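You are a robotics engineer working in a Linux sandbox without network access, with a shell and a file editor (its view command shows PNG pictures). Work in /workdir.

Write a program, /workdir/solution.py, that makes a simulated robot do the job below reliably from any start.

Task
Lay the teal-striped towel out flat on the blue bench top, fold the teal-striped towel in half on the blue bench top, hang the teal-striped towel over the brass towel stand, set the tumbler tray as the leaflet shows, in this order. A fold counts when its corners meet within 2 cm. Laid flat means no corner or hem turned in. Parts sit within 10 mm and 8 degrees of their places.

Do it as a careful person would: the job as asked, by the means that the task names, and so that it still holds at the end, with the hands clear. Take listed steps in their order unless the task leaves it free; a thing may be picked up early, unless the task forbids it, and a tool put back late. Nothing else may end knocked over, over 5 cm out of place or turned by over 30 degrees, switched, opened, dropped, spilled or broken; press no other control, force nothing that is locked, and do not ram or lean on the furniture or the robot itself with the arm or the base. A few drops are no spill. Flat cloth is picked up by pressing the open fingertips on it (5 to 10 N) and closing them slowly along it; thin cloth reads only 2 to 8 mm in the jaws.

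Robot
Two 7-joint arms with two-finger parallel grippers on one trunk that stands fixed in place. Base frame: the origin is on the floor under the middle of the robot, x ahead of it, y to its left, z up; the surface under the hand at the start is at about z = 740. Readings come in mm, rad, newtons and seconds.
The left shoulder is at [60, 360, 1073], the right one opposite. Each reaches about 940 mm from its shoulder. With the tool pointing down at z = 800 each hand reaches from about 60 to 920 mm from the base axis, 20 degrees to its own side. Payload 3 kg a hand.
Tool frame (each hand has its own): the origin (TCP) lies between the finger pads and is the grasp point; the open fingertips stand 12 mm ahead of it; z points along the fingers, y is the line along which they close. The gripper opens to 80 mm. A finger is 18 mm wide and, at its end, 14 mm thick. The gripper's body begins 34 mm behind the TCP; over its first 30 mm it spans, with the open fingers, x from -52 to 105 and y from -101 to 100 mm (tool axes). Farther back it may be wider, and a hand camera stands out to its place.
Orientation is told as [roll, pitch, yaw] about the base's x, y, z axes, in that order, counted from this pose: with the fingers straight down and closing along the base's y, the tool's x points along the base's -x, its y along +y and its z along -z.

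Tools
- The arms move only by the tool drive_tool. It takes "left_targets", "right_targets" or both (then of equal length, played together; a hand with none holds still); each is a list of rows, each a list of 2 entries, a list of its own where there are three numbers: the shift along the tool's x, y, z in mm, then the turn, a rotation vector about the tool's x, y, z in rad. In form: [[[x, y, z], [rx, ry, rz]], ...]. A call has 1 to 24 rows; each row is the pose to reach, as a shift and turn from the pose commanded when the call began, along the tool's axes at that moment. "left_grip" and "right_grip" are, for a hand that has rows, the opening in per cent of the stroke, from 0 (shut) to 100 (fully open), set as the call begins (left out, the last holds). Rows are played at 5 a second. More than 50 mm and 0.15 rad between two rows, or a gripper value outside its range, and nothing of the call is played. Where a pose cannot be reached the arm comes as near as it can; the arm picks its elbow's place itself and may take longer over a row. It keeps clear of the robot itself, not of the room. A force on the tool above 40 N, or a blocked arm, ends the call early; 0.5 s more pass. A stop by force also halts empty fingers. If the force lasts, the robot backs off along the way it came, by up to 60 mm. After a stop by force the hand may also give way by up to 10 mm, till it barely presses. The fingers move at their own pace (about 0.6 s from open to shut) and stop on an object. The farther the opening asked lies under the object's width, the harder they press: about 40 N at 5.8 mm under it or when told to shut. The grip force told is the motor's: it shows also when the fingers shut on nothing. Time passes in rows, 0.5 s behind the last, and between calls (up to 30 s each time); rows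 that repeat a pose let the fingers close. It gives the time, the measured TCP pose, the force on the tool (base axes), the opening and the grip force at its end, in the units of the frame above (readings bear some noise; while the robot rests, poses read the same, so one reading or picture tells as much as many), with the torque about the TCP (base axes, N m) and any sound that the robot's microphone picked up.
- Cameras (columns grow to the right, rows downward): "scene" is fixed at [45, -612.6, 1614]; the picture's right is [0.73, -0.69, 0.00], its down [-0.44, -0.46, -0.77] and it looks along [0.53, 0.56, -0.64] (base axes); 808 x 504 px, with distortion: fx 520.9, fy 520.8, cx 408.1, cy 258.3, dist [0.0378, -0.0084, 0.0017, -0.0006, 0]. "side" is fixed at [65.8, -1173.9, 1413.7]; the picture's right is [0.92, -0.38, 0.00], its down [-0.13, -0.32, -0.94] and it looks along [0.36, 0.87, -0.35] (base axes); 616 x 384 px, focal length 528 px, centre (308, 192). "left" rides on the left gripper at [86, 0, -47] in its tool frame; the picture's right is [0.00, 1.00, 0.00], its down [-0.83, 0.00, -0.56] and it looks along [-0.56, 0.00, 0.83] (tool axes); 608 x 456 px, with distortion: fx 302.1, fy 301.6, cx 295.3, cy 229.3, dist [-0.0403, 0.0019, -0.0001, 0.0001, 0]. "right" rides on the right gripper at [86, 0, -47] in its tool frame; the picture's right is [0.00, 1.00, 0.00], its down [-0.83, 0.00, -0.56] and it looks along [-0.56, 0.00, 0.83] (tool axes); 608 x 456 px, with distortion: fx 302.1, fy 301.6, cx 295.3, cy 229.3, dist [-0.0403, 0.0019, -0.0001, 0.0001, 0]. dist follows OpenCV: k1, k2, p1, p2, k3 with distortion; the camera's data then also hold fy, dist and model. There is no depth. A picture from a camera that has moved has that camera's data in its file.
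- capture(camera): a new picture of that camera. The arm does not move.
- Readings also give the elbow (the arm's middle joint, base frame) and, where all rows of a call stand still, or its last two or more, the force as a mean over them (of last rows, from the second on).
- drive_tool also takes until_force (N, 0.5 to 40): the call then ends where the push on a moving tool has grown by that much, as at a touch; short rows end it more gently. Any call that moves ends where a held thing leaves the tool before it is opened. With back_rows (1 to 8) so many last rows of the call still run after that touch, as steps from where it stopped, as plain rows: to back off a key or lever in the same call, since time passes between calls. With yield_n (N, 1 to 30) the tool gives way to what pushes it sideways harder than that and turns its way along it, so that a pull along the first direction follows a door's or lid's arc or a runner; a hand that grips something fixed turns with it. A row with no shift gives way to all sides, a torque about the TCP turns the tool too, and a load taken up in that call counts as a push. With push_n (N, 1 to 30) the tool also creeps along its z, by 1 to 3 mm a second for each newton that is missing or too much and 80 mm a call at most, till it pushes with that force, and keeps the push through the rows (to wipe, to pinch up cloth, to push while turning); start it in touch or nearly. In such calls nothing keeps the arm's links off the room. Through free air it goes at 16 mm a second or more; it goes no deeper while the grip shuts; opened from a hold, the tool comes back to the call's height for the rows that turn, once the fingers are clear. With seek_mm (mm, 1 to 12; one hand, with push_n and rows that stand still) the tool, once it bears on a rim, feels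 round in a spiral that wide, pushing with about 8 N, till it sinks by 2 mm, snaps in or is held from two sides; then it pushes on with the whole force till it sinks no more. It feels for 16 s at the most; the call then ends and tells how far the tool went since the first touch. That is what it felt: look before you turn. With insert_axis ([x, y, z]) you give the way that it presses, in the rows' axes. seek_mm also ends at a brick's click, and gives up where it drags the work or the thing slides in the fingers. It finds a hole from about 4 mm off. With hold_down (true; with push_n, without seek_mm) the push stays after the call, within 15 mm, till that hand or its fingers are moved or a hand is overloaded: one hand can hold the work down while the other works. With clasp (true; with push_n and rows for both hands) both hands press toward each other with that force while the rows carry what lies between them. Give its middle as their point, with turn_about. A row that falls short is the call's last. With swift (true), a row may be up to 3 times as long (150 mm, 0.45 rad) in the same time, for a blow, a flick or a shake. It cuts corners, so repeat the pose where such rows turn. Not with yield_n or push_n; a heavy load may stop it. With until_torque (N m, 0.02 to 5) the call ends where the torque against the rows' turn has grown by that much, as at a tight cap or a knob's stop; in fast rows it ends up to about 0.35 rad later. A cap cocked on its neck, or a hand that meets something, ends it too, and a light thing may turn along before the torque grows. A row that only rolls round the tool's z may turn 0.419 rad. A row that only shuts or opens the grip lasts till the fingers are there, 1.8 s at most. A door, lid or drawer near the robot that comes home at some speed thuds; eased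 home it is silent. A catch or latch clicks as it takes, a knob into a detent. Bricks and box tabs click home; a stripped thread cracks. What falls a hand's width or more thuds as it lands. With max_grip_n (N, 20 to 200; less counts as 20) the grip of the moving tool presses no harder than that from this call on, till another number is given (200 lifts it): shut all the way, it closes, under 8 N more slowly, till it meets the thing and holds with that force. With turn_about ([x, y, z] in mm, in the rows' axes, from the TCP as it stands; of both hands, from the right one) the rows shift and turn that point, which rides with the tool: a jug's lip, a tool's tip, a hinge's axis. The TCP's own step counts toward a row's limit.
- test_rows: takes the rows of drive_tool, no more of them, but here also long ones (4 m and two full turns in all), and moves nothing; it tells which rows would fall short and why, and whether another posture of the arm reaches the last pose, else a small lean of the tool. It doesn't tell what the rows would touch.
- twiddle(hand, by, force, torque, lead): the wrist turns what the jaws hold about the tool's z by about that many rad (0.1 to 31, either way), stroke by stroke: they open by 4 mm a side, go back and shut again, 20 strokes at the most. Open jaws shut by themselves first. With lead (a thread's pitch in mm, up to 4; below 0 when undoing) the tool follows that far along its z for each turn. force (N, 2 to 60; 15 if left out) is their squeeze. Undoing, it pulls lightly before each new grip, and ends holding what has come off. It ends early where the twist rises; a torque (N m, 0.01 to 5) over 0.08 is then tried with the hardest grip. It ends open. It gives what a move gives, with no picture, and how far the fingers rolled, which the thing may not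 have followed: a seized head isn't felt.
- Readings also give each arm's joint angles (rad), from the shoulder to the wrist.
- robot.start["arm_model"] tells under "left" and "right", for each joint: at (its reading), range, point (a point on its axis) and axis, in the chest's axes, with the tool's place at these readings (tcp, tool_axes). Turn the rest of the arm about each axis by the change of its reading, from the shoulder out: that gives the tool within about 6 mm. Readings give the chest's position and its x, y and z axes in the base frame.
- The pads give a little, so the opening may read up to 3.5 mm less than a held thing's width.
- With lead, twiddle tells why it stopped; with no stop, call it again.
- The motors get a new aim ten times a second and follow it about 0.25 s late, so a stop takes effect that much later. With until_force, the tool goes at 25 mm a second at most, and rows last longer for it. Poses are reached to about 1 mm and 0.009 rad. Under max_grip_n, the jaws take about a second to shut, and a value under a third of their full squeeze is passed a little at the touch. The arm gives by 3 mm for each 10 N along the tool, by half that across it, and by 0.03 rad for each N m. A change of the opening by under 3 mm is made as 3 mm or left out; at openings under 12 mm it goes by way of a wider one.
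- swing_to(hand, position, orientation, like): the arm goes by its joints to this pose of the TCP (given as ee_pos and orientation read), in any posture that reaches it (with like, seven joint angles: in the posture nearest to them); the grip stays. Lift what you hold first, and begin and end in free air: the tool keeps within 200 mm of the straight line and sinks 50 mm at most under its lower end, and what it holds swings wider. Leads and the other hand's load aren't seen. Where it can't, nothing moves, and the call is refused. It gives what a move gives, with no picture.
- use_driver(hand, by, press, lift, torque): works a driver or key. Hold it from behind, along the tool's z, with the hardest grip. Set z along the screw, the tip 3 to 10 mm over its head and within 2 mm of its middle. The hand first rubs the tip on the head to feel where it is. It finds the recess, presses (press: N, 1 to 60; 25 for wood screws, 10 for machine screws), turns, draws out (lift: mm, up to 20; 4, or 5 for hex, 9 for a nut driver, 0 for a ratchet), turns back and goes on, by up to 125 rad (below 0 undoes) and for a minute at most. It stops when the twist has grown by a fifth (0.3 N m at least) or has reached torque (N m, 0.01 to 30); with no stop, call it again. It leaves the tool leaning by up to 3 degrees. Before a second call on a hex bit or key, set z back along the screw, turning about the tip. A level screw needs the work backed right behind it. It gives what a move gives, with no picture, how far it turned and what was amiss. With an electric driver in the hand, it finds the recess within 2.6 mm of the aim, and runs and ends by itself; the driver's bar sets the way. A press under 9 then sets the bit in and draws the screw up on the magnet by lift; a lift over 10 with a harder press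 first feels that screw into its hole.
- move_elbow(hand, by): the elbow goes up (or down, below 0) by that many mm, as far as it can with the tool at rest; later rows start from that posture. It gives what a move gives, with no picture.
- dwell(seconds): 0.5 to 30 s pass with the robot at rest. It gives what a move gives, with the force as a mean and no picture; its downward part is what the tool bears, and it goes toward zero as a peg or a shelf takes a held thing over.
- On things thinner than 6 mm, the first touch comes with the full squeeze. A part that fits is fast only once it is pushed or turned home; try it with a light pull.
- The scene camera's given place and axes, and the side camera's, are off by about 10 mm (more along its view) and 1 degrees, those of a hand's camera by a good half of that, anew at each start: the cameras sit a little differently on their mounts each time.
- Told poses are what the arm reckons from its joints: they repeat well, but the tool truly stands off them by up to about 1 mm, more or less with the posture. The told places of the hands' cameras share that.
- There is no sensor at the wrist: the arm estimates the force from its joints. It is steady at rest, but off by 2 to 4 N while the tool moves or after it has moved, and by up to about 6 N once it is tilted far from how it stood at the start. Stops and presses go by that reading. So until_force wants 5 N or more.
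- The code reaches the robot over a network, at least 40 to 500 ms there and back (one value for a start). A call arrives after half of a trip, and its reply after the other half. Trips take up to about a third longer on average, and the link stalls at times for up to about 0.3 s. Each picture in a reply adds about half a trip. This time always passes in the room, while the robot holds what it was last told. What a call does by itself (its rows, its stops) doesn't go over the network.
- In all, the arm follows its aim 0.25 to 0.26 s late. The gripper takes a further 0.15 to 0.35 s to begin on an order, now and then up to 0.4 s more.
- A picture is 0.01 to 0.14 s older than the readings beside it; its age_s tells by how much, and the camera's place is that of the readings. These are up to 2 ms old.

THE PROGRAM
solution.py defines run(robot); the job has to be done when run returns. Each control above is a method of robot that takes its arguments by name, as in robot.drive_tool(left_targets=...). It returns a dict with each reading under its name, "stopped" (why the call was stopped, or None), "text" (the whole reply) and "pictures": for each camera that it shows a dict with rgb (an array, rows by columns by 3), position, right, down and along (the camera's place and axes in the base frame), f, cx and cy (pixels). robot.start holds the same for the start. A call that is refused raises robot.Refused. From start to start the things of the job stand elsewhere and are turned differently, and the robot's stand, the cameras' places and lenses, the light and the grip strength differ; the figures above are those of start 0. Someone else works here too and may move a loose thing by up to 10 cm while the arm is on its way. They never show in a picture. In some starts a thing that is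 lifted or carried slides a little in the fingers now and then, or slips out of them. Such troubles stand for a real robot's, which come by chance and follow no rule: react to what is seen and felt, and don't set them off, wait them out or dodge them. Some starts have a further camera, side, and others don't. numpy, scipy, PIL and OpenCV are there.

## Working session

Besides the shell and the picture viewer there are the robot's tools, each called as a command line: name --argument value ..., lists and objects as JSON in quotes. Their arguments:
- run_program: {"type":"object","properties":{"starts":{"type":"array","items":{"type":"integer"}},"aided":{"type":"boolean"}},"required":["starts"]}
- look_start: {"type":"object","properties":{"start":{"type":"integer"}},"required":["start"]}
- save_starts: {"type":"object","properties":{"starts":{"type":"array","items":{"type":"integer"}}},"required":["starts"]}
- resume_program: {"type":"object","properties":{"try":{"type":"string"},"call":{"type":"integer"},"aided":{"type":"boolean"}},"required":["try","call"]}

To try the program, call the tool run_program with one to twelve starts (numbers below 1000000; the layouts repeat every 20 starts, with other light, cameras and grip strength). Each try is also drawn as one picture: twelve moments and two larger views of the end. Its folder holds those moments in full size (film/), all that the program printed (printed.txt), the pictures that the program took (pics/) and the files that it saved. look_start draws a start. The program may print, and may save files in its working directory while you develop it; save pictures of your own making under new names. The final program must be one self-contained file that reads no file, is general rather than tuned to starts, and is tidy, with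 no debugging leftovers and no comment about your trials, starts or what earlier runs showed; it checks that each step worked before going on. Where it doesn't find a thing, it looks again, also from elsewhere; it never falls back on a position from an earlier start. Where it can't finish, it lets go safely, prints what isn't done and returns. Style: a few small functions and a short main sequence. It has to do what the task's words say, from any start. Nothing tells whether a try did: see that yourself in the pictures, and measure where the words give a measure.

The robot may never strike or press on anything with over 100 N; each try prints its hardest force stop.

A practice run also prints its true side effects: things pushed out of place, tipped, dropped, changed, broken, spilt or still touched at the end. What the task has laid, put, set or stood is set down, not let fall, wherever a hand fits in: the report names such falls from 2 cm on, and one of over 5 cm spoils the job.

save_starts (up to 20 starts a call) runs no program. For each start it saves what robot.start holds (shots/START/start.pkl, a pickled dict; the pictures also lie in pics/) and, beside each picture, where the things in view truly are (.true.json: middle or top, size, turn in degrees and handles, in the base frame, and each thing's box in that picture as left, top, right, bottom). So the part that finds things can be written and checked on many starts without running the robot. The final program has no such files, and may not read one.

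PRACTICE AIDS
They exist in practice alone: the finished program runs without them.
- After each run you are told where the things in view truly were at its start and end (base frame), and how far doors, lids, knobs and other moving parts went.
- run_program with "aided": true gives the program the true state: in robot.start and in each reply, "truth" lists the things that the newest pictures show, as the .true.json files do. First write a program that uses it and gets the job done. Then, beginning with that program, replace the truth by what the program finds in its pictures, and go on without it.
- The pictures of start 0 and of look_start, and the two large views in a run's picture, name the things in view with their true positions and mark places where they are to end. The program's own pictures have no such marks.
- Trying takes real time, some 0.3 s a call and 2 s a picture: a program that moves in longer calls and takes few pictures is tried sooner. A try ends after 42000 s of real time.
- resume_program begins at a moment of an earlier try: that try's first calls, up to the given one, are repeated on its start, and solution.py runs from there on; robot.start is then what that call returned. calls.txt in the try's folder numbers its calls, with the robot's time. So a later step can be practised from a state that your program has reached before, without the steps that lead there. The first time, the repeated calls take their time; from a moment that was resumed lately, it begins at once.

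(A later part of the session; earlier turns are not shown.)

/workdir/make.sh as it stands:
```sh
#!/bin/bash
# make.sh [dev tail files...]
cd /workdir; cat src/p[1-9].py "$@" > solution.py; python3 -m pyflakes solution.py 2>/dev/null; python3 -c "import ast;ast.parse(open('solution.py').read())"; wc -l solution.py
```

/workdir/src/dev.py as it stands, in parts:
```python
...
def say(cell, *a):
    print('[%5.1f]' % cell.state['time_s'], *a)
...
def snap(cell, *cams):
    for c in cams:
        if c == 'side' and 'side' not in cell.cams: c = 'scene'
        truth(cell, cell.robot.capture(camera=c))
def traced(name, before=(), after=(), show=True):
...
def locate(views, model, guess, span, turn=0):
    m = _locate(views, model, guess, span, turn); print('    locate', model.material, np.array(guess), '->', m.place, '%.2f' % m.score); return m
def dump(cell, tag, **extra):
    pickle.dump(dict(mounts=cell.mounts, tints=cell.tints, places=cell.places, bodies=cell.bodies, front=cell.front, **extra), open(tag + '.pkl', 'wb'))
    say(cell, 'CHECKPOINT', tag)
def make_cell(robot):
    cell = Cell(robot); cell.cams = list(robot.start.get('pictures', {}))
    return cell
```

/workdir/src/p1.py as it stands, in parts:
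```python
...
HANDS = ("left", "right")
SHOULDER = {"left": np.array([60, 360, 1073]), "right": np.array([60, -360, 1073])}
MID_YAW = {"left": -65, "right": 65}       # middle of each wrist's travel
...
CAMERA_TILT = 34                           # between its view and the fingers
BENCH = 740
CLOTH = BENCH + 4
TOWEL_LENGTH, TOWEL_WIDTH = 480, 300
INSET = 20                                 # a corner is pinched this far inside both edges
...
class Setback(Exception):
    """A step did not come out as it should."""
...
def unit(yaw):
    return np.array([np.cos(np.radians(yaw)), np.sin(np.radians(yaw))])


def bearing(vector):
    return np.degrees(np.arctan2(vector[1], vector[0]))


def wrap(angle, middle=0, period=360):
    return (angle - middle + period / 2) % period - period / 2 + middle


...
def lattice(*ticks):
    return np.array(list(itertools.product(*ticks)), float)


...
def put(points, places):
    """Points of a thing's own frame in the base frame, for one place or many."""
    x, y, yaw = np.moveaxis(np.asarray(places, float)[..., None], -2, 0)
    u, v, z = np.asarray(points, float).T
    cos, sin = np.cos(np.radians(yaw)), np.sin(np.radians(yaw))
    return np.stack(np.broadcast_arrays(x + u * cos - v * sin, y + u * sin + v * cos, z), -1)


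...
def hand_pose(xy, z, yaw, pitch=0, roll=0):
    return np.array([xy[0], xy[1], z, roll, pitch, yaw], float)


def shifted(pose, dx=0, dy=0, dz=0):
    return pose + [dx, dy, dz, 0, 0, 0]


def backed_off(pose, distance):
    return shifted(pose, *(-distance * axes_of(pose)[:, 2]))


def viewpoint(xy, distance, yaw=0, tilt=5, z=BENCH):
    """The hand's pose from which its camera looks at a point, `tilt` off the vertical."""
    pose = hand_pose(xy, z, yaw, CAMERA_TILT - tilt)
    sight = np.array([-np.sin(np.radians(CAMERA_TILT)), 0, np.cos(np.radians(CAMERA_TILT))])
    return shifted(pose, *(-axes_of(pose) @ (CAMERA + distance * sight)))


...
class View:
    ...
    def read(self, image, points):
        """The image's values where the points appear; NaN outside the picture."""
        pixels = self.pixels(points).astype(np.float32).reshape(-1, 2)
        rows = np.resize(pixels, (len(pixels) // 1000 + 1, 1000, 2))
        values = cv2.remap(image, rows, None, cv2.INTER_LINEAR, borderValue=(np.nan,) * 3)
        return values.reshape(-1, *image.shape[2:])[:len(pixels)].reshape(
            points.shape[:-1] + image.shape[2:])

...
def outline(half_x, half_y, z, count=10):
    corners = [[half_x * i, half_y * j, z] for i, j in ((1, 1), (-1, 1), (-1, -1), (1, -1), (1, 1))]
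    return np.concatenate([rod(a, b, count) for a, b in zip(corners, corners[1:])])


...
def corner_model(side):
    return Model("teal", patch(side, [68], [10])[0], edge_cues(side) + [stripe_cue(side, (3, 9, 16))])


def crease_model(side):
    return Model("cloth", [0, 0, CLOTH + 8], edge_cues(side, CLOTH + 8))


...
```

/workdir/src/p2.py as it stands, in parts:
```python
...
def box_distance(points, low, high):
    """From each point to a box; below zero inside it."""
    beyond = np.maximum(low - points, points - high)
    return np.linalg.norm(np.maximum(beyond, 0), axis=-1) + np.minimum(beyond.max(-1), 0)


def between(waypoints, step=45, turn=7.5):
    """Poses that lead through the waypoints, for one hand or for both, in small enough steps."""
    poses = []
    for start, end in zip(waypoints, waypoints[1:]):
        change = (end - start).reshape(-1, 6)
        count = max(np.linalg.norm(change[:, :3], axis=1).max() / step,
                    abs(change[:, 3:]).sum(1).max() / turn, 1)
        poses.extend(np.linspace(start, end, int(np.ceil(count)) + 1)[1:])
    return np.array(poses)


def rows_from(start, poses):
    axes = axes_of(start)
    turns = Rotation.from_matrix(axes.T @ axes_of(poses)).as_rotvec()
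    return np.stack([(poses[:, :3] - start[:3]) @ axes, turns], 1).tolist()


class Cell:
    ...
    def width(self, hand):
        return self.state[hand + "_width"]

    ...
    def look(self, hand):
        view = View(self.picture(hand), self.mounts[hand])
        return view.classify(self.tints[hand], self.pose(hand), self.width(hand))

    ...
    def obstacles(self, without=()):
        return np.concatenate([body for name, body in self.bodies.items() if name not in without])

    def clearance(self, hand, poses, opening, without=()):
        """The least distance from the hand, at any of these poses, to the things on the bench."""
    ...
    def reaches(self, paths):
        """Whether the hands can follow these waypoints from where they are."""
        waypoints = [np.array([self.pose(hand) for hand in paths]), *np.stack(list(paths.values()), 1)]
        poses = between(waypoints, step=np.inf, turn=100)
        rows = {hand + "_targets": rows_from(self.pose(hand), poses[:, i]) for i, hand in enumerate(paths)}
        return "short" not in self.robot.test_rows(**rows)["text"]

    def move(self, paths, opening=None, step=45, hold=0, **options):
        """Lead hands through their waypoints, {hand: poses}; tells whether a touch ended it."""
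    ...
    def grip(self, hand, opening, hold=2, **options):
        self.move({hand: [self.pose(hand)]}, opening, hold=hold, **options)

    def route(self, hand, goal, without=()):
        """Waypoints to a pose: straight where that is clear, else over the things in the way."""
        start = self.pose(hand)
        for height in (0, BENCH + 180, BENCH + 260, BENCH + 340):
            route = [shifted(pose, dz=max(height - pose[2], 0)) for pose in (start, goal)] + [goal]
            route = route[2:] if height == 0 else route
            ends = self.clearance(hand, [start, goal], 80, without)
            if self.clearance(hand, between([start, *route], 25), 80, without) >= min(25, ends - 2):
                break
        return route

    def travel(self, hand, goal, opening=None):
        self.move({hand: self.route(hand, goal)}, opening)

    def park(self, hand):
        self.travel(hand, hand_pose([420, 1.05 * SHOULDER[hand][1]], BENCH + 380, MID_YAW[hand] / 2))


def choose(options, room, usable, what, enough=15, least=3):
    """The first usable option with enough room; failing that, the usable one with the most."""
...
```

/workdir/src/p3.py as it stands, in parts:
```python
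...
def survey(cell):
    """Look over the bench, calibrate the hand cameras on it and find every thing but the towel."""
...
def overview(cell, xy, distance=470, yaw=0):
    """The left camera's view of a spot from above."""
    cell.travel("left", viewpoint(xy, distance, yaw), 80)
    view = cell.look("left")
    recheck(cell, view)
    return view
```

```bash
cd /workdir
python3 - <<'E'
s=open('src/p2.py').read()
a=s.index('    def route(self'); b=s.index('    def park(self')
s=s[:a]+'''    def travel(self, hand, goal, opening=None, lowest=0):
        """Go to a pose: straight where that is clear, else over the things or farther out."""
        start = self.pose(hand)

        def raised(pose, height, out):
            return shifted(pose, max(out - pose[0], 0), 0, max(height - pose[2], 0))
        routes = [[raised(start, lowest, out), raised(start, height, out), raised(goal, height, out), goal]
                  for out in (0, 420) for height in (lowest, BENCH + 180, BENCH + 260, BENCH + 340)]
        ends = self.clearance(hand, [start, goal], 80) - 2
        route = choose(routes, lambda route: self.clearance(hand, between([start, *route], 25), 80),
                       lambda route: self.reaches({hand: route}), "move the arm", min(25, ends), min(5, ends))
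        self.move({hand: route}, opening)

'''+s[b:]
s=s.replace('''        count = max(np.linalg.norm(change[:, :3], axis=1).max() / step,
                    abs(change[:, 3:]).sum(1).max() / turn, 1)
        poses.extend(np.linspace(start, end, int(np.ceil(count)) + 1)[1:])
    return np.array(poses)''','''        count = max(np.linalg.norm(change[:, :3], axis=1).max() / step, abs(change[:, 3:]).sum(1).max() / turn)
        poses.extend(np.linspace(start, end, int(np.ceil(count)) + 1)[1:])
    return np.array(poses or waypoints[-1:])''')
s=s.replace("poses = between(waypoints, step=np.inf, turn=100)","poses = between(waypoints, step=1000, turn=100)")
open('src/p2.py','w').write(s)
E
cat > src/p4.py <<'E'


# ------------------------------------------------------------ handling cloth

# A place of the towel to pinch: how it looks, and the hand's yaw against the place's.
Grasp = namedtuple("Grasp", "model place turn")


def both(place, along, z, gap, left=(0, 0), right=(0, 0)):
    """Poses of both hands, `gap` apart across a place's x, cameras outward, with (roll, pitch)."""
    spots = put([[along, gap / 2, z], [along, -gap / 2, z]], place)
    return np.array([[*spots[0], *left, place[2] - 90], [*spots[1], *right, place[2] + 90]])


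def split(waypoints):
    return dict(zip(HANDS, np.swapaxes(waypoints, 0, 1)))


def held(cell):
    """The place midway between the hands, and the gap between them."""
    left, right = (cell.pose(hand)[:2] for hand in HANDS)
    return np.array([*(left + right) / 2, bearing(left - right) - 90]), np.linalg.norm(left - right)


def path_room(cell, waypoints, opening=20):
    paths = split(between(waypoints, 30))
    return min(cell.clearance(hand, paths[hand], opening, ["tray"]) for hand in HANDS)


def carry(cell, waypoints, step=30, **options):
    """Move both hands, which must still hold the towel afterwards."""
    touched = cell.move(split(waypoints), step=step, **options)
    if min(map(cell.width, HANDS)) < 1:
        raise Setback("the towel slipped out of the fingers")
    return touched


def touching(hand, place, turn=0, pitch=0):
    """The hand's pose with its fingertips on cloth that lies at a place."""
    height = CLOTH + 9 * abs(np.sin(np.radians(pitch)))
    return backed_off(hand_pose(place, height, wrap(place[2] + turn, MID_YAW[hand]), pitch), 12)


def approach(hand, grasp, pitch, shift=(0, 0)):
    pose = touching(hand, grasp.place + [*shift, 0], grasp.turn, pitch)
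    return [backed_off(pose, distance) for distance in (100, 50, 5)]


def relocate(view, grasp, span):
    place, fit = locate([view], grasp.model, grasp.place, span, 24)
    if fit < 0.4:
        raise Setback("the towel is not where it was seen")
    return grasp._replace(place=place)


def pinch(cell, hand, grasp, pitch, opening=36):
    """Pinch the cloth, after a close look at it."""
    for _ in range(3):
        cell.travel(hand, approach(hand, grasp, pitch)[0], opening)
        grasp = relocate(cell.look(hand), grasp, 30)
        cell.move({hand: approach(hand, grasp, pitch)[1:]})
        cell.grip(hand, opening, push_n=7)
        cell.grip(hand, 0, hold=3, push_n=7, max_grip_n=200)
        if cell.width(hand) > 1.5:
            return
        cell.move({hand: [backed_off(cell.pose(hand), 40)]})
    raise Setback("the fingers did not catch the towel")


def free_pitch(cell, hand, grasp):
    return choose((0, 10, 20, 30), lambda pitch: cell.clearance(hand, approach(hand, grasp, pitch), 36, ["tray"]),
                  lambda pitch: cell.reaches({hand: approach(hand, grasp, pitch)}), "pinch the towel")


def slide(cell, spot, shift):
    """Slide the towel along the bench under the left hand's open fingertips."""
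    def path(turn, pitch):
        grasp = Grasp(None, np.array([*spot, 0]), turn)
        return approach("left", grasp, pitch) + approach("left", grasp, pitch, shift)[::-1]

    way = choose([path(turn, pitch) for turn in (-90, 0, -45) for pitch in (0, 20)],
                 lambda way: cell.clearance("left", between(way, 25), 70, ["tray"]),
                 lambda way: cell.reaches({"left": way}), "slide the towel")
    cell.travel("left", way[0], 70)
    cell.move({"left": way[1:3]})
    cell.grip("left", 70, push_n=7)
    cell.move({"left": [shifted(cell.pose("left"), *shift)]}, step=12, push_n=7)
    cell.move({"left": way[-1:]})


def give_way(pose, lean):
    """The right hand, holding the towel, leans out of the left arm's way."""
    return pose + [0, 0, 1.5 * lean, lean, 0, 0]


def plan_pair(cell, grasps, lean, waiting):
    """The least slide of the towel that lets both hands get at it, and the hands' pitches."""
    def paths(option):
        shift = option[:2]
        left, right = (approach(hand, grasps[hand], pitch, shift) for hand, pitch in zip(HANDS, option[2:]))
        return {"left": [shifted(waiting, *shift)] * 4 + left, "right": right + [give_way(right[-1], lean)] * 4}

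    def room(option):
        return min(cell.clearance(hand, paths(option)[hand][part], 36, ["tray"])
                   for hand, part in (("left", slice(4, 7)), ("right", slice(0, 4))))
    spare = np.clip(min(grasp.place[0] for grasp in grasps.values()) - cell.front - 25, 0, 120)
    options = lattice(-np.arange(0, spare + 1, 20), range(-60, 201, 20),
                      (10, 20, 30) if lean else (0, 20, 35), (0,) if lean else (0, 20))
    options = options[np.argsort(np.linalg.norm(options[:, :2], axis=1), kind="stable")]
    return choose(options, room, lambda option: cell.reaches(paths(option)), "take the towel")


def take_pair(cell, grasps, inward, lean=0, opening=36):
    """Pinch the two ends of an edge; `inward` leads from it into the towel."""
    for _ in range(3):
        waiting = hand_pose(grasps["left"].place[:2] + [-60, 160 + 4 * lean], BENCH + 330, -90 - 2 * lean)
        *shift, left_pitch, right_pitch = plan_pair(cell, grasps, lean, waiting)
        if not any(shift):
            cell.travel("left", waiting)
            pinch(cell, "right", grasps["right"], right_pitch, opening)
            if lean:
                cell.move({"right": [give_way(cell.pose("right"), lean)]})
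            return pinch(cell, "left", grasps["left"], left_pitch, opening)
        middle = np.mean([grasp.place[:2] for grasp in grasps.values()], axis=0)
        shift = np.array(shift) * (1 + 12 / np.hypot(*shift))
        slide(cell, middle + 130 * inward, shift)
        view = overview(cell, middle + shift + 80 * inward, 420)
        grasps = {hand: relocate(view, grasp._replace(place=grasp.place + [*shift, 0]), 60)
                  for hand, grasp in grasps.items()}
    raise Setback("the towel did not slide")


def release(cell, poses, outward, opening=44):
    """Let go of two corners so that they fall outward, and rise."""
    away = poses + [*(outward * opening / 2), 0, 0, 0, 0]
    cell.move(split(np.linspace(poses, away, 5)), opening)
    cell.move({hand: [backed_off(pose, 60)] for hand, pose in zip(HANDS, away)})


# ------------------------------------------------------------ laying it flat

# The towel's own frame has x across it and y along it. Its corners by their signs:
CORNERS = NEAR_LEFT, NEAR_RIGHT, FAR_LEFT, FAR_RIGHT = (-1, 1), (-1, -1), (1, 1), (1, -1)
HALF_TOWEL = np.array([TOWEL_WIDTH, TOWEL_LENGTH]) / 2
# The hands' way as they lay the towel down toward the robot: x in its frame, z and their lean back.
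LAY = [(185, 1030, 20), (145, 1002, 20), (20, 885, 10), (-75, 800, 0), (-103, 772, 0)]


def model_of(corner):
    return corner_model(-corner[0] * corner[1])


def corner_place(place, corner):
    spot = put([[*((HALF_TOWEL - INSET) * corner), 0]], place)[0]
    return np.array([*spot[:2], place[2] - 90 * corner[1]])


def find_corners(cell, middle):
    """The best match for each corner of a towel that lies round a spot, in a heap or flat."""
    cell.park("right")
    view = overview(cell, middle)
    return {corner: locate([view], model_of(corner), np.array([*(middle[:2] + [0, 100 * corner[1]]), -90 * corner[1]]),
                           240, 56) for corner in CORNERS}


def flat_place(corners):
    """The place of a towel whose corners show it to lie flat, else None."""
    spots = np.array([corners[corner].place[:2] for corner in CORNERS])
    place = np.array([*spots.mean(0), bearing(np.array(CORNERS)[:, 1] @ spots) - 90])
    errors = np.linalg.norm(spots - [corner_place(place, corner)[:2] for corner in CORNERS], axis=1)
    print("flat", [round(float(m.score), 2) for m in corners.values()], errors.round(), place.round())
    return place if min(match.score for match in corners.values()) > 0.5 and errors.max() < 22 else None


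def bench_room(cell, places, without=()):
    """How far the flat towel, at each place, keeps from the things on the bench and from its edge."""
    points = cell.obstacles(without)
    offsets = points[None, points[:, 2] < BENCH + 45, :2] - places[:, None, :2]
    local = np.stack([(offsets * unit(places[:, 2] + turn).T[:, None]).sum(-1) for turn in (0, 90)], -1)
    to_edge = put(outline(*HALF_TOWEL, 0, 2), places)[..., 0].min(1) - cell.front
    return np.minimum(box_distance(local, -HALF_TOWEL, HALF_TOWEL).min(1), to_edge)


def lay_path(cell, place, gap=440):
    """The left hand leans away from the stand as far as it must to pass the rail."""
    to_rail = cell.places["stand"][1] - corner_place(place, NEAR_LEFT)[1]
    pitch = np.interp(to_rail, [75, 92, 112, 132], [45, 35, 20, 0])
    return [both(place, along, z, gap, (lean, pitch), (-lean, 0)) for along, z, lean in LAY]


def plan_flat(cell):
    """The place for the flat towel, between the stand and the other things."""
    beside = cell.places["stand"][1] - TOWEL_LENGTH / 2
    places = lattice(cell.front + np.arange(170, 275, 10), beside - np.arange(40, 150, 5), range(-15, 16, 5))
    cramp = np.linalg.norm(put([[-130, -220, 0]], places)[:, 0, :2] - SHOULDER["right"][:2], axis=1)
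    merit = (np.minimum(bench_room(cell, places), 25) + np.minimum(bench_room(cell, places, ["tray"]), 15)
             + 0.2 * np.minimum(cramp, 290)
             - 0.5 * abs(places[:, 2]) - 0.05 * places[:, 0] - 0.05 * abs(places[:, 1] - beside + 90))
    return choose(places[np.argsort(-merit)][:400], lambda place: path_room(cell, lay_path(cell, place)),
                  lambda place: cell.reaches(split(lay_path(cell, place))), "lay the towel out", enough=10)


def take_near_edge(cell, corners):
    """Pinch the left corner and draw it aside, which bares the right one; then pinch that."""
    left, right = (Grasp(model_of(corner), corners[corner].place, 0) for corner in (NEAR_LEFT, NEAR_RIGHT))
    pinch(cell, "left", left, free_pitch(cell, "left", left))
    aside = hand_pose([left.place[0], cell.places["stand"][1] - 150], BENCH + 90, -90)
    cell.move({"left": [backed_off(cell.pose("left"), 30), aside]}, step=25)
    guess = right.place
    if corners[NEAR_RIGHT].score < 0.5:
        guess = np.array([*(left.place[:2] + 200 * unit(left.place[2])), 80])
    cell.travel("right", viewpoint(guess, 300, 75, CAMERA_TILT - 10), 80)
    right = right._replace(place=locate([cell.look("right")], right.model, guess, 120, 56).place)
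    pinch(cell, "right", right, free_pitch(cell, "right", right))


def take_far_edge(cell, corners):
    grasps = {hand: Grasp(model_of(corner), corners[corner].place, 0)
              for hand, corner in zip(HANDS, (FAR_LEFT, FAR_RIGHT))}
    take_pair(cell, grasps, -unit(bearing(grasps["left"].place - grasps["right"].place) - 90))


def spread(cell, place):
    """Lift the towel by the two corners in the hands, stretch it and lay it down at a place."""
    start, gap = held(cell)
    carry(cell, [both([*start[:2], place[2]], 0, BENCH + 200, min(gap, 360)), both(place, 100, BENCH + 380, 390)])
    taut = carry(cell, [both(place, 100, BENCH + 380, 442)], step=5, until_force=10)
    path = lay_path(cell, place, held(cell)[1] - 10 * taut - 4)
    carry(cell, path[:1], hold=2)
    carry(cell, path[1:], step=20)
    release(cell, path[-1], -unit(place[2]))


def slide_clear(cell, place):
    """Slide the flat towel off whatever it lies against; tells whether that was needed."""
    shifts = lattice(range(-60, 61, 10), range(0, 101, 10), [0])
    room = bench_room(cell, place + shifts)
    shift = shifts[np.argmax(np.minimum(room, 10) - 0.05 * np.linalg.norm(shifts, axis=1))]
    needed = bench_room(cell, place[None])[0] < min(-3, room.max() - 8)
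    if needed:
        slide(cell, put([[0, 110, 0]], place)[0, :2], shift[:2])
    return needed


def lay_flat(cell):
    """Lay the towel out flat; gives its corners. A corner that stays turned in is freed by
    laying the towel anew from its other long edge."""
    middle, laid = np.array([cell.front + 180, cell.places["stand"][1] - 330]), False
    for attempt in range(6):
        corners = find_corners(cell, middle)
        place = flat_place(corners)
        if place is not None:
            if attempt > 3 or not slide_clear(cell, place):
                return corners
            continue
        near, far = (min(corners[side, 1].score, corners[side, -1].score) for side in (-1, 1))
        if max(corners[NEAR_LEFT].score, far) < 0.4:
            raise Setback("no corner of the towel shows")
        place = plan_flat(cell)
        if far > 0.6 and (laid or far > near + 0.15):
            take_far_edge(cell, corners)
        else:
            take_near_edge(cell, corners)
        spread(cell, place)
        middle, laid = place[:2], True
    raise Setback("the towel does not lie flat")
E
cat > src/p5.py <<'E'


# ---------------------------------------------------------------- folding it

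HEM_GAP = TOWEL_WIDTH - 2 * INSET
# The hands' way (x from the lower hem, z) as they lay the towel away from the robot and fold it back.
FOLD = [(-45, 1235), (5, 1205), (60, 1168), (275, 980), (215, 930), (115, 860)]


def turn_path(cell, place):
    """Lift the towel by its hem and turn it until the hem faces the robot."""
    start, end = held(cell)[0], np.array([*put([[FOLD[0][0], 0, 0]], place)[0, :2], place[2]])
    pitch, roll = cell.pose("left")[4], cell.pose("right")[3]
    return [both(start + (end - start) * [moved, moved, turned], 0, z, HEM_GAP - 12,
                 (0, pitch * (1 - turned)), (roll * (1 - turned), 0))
            for moved, turned, z in ((0.1, 0, 860), (0.45, 0.25, 1020), (0.8, 0.6, 1170), (1, 1, FOLD[0][1]))]


def fold_path(place):
    return [both(place, along, z, HEM_GAP - 6) for along, z in FOLD]


def plan_fold(cell):
    """The place for the middle of the lower hem, with room to pinch the crease later."""
    def path(place):
        return fold_path(place) + [both(place, 40, BENCH + 30, HEM_GAP), both(place, 240, BENCH + 20, HEM_GAP)]
    places = lattice(max(cell.front + 30, 280) + np.arange(0, 81, 20),
                     cell.places["stand"][1] - np.array([275, 295, 315, 335]), [0])
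    return choose(places, lambda place: path_room(cell, path(place), 44),
                  lambda place: cell.reaches(split(turn_path(cell, place) + path(place))), "fold the towel")


def hem_corners(views, hem, span):
    """The pinch points of a hem's left and right corner, each from its own view."""
    guesses = put([[INSET, HEM_GAP / 2, hem[2]], [INSET, -HEM_GAP / 2, hem[2]]], hem)
    matches = [locate([view], corner_model(side), guess, span, 16) for view, side, guess in zip(views, (-1, 1), guesses)]
    corners = np.array([match.place[:2] for match in matches])
    if min(match.score for match in matches) < 0.5 or abs(np.linalg.norm(corners[0] - corners[1]) - HEM_GAP) > 25:
        raise Setback("a corner of the hem is turned in")
    return corners


def hem_place(corners):
    yaw = bearing(corners[0] - corners[1]) - 90
    return np.array([*(corners.mean(0) - INSET * unit(yaw)), yaw])


def fold(cell, corners):
    """Fold the flat towel hem to hem; gives the place of the hems' middle."""
    grasps = {"left": Grasp(model_of(FAR_RIGHT), corners[FAR_RIGHT].place, 90),
              "right": Grasp(model_of(NEAR_RIGHT), corners[NEAR_RIGHT].place, -90)}
    take_pair(cell, grasps, unit(bearing(grasps["left"].place - grasps["right"].place) + 90), lean=25)
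    hem = plan_fold(cell)
    carry(cell, turn_path(cell, hem), hold=4)
    carry(cell, fold_path(hem), step=20)
    lower = hem_corners([cell.look(hand) for hand in HANDS], hem, 60)
    hem = hem_place(lower)
    path = [both(hem, along, z, HEM_GAP - 4) for along, z in ((68, 800), (44, 774))]
    carry(cell, path, step=15)
    release(cell, path[-1], -unit(hem[2]))
    cell.park("right")
    view = overview(cell, put([[100, 0, 0]], hem)[0], 380)
    upper = hem_corners([view, view], hem, 40)
    print("fold error", (upper - lower).round())
    if np.linalg.norm(upper - lower, axis=1).max() > 17:
        raise Setback("the corners of the fold do not meet")
    return hem


# ---------------------------------------------------------------- hanging it

# The hands' way over the rail: how far they are on its near side (-y), z, and the left one's roll.
DRAPE = [(140, 1205, 20), (-22, 1205, 20), (-22, 1082, 10), (25, 1062, 0),
         (75, 1025, -20), (100, 960, -40), (72, 882, -45)]
RIGHT_ROLL = 75


def drape_path(place, gap):
    """Poses in which the cloth leaves both hands' fingertips along one line."""
    return [np.array([backed_off(pose, 20) for pose in both(place, along, z - 20, gap, (roll, 10), (RIGHT_ROLL, 0))])
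            for along, z, roll in DRAPE]


def hang(cell, hem):
    """Take the folded towel by its crease and hang it over the rail."""
    creases = put([[TOWEL_LENGTH / 2 - INSET, side * HEM_GAP / 2, hem[2] + 180] for side in (1, -1)], hem)
    view = cell.look("left")
    grasps = {hand: relocate(view, Grasp(crease_model(side), place, 90 * side), 40)
              for hand, side, place in zip(HANDS, (1, -1), creases)}
    take_pair(cell, grasps, -unit(hem[2]))
E
cat > src/t.py <<'E'
traced('survey'); traced('pinch', after=['hand']); traced('plan_flat'); traced('slide'); traced('carry'); traced('release'); traced('plan_pair'); traced('plan_fold'); traced('overview', show=False)
def run(robot):
    cell = make_cell(robot)
    try:
        survey(cell); dump(cell, 'survey')
        corners = lay_flat(cell); snap(cell, 'side'); dump(cell, 'flat', corners={k: tuple(v) for k, v in corners.items()})
        hem = fold(cell, corners); snap(cell, 'side'); dump(cell, 'fold', hem=hem)
        creases = put([[TOWEL_LENGTH / 2 - INSET, side * HEM_GAP / 2, hem[2] + 180] for side in (1, -1)], hem)
        view = cell.look("left")
        for side, place in zip((1, -1), creases): locate([view], crease_model(side), place, 40, 24)
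        st = cell.places['stand']
        for dx in (0, -15):
            p = drape_path([st[0] + dx, st[1], -90], 254)
            way = [both(hem, 150, 1030, 254), (both(hem, 100, 1130, 254) + p[0]) / 2] + p
            rows = {h + '_targets': rows_from(cell.pose(h), split(way)[h]) for h in HANDS}
            print('drape', dx, path_room(cell, p), robot.test_rows(**rows)['text'])
    except Setback as e:
        say(cell, 'SETBACK', e); traceback.print_exc(limit=-3); snap(cell, 'side', 'left', 'right')
E
./make.sh src/dev.py src/t.py
```

```text
984 solution.py
```

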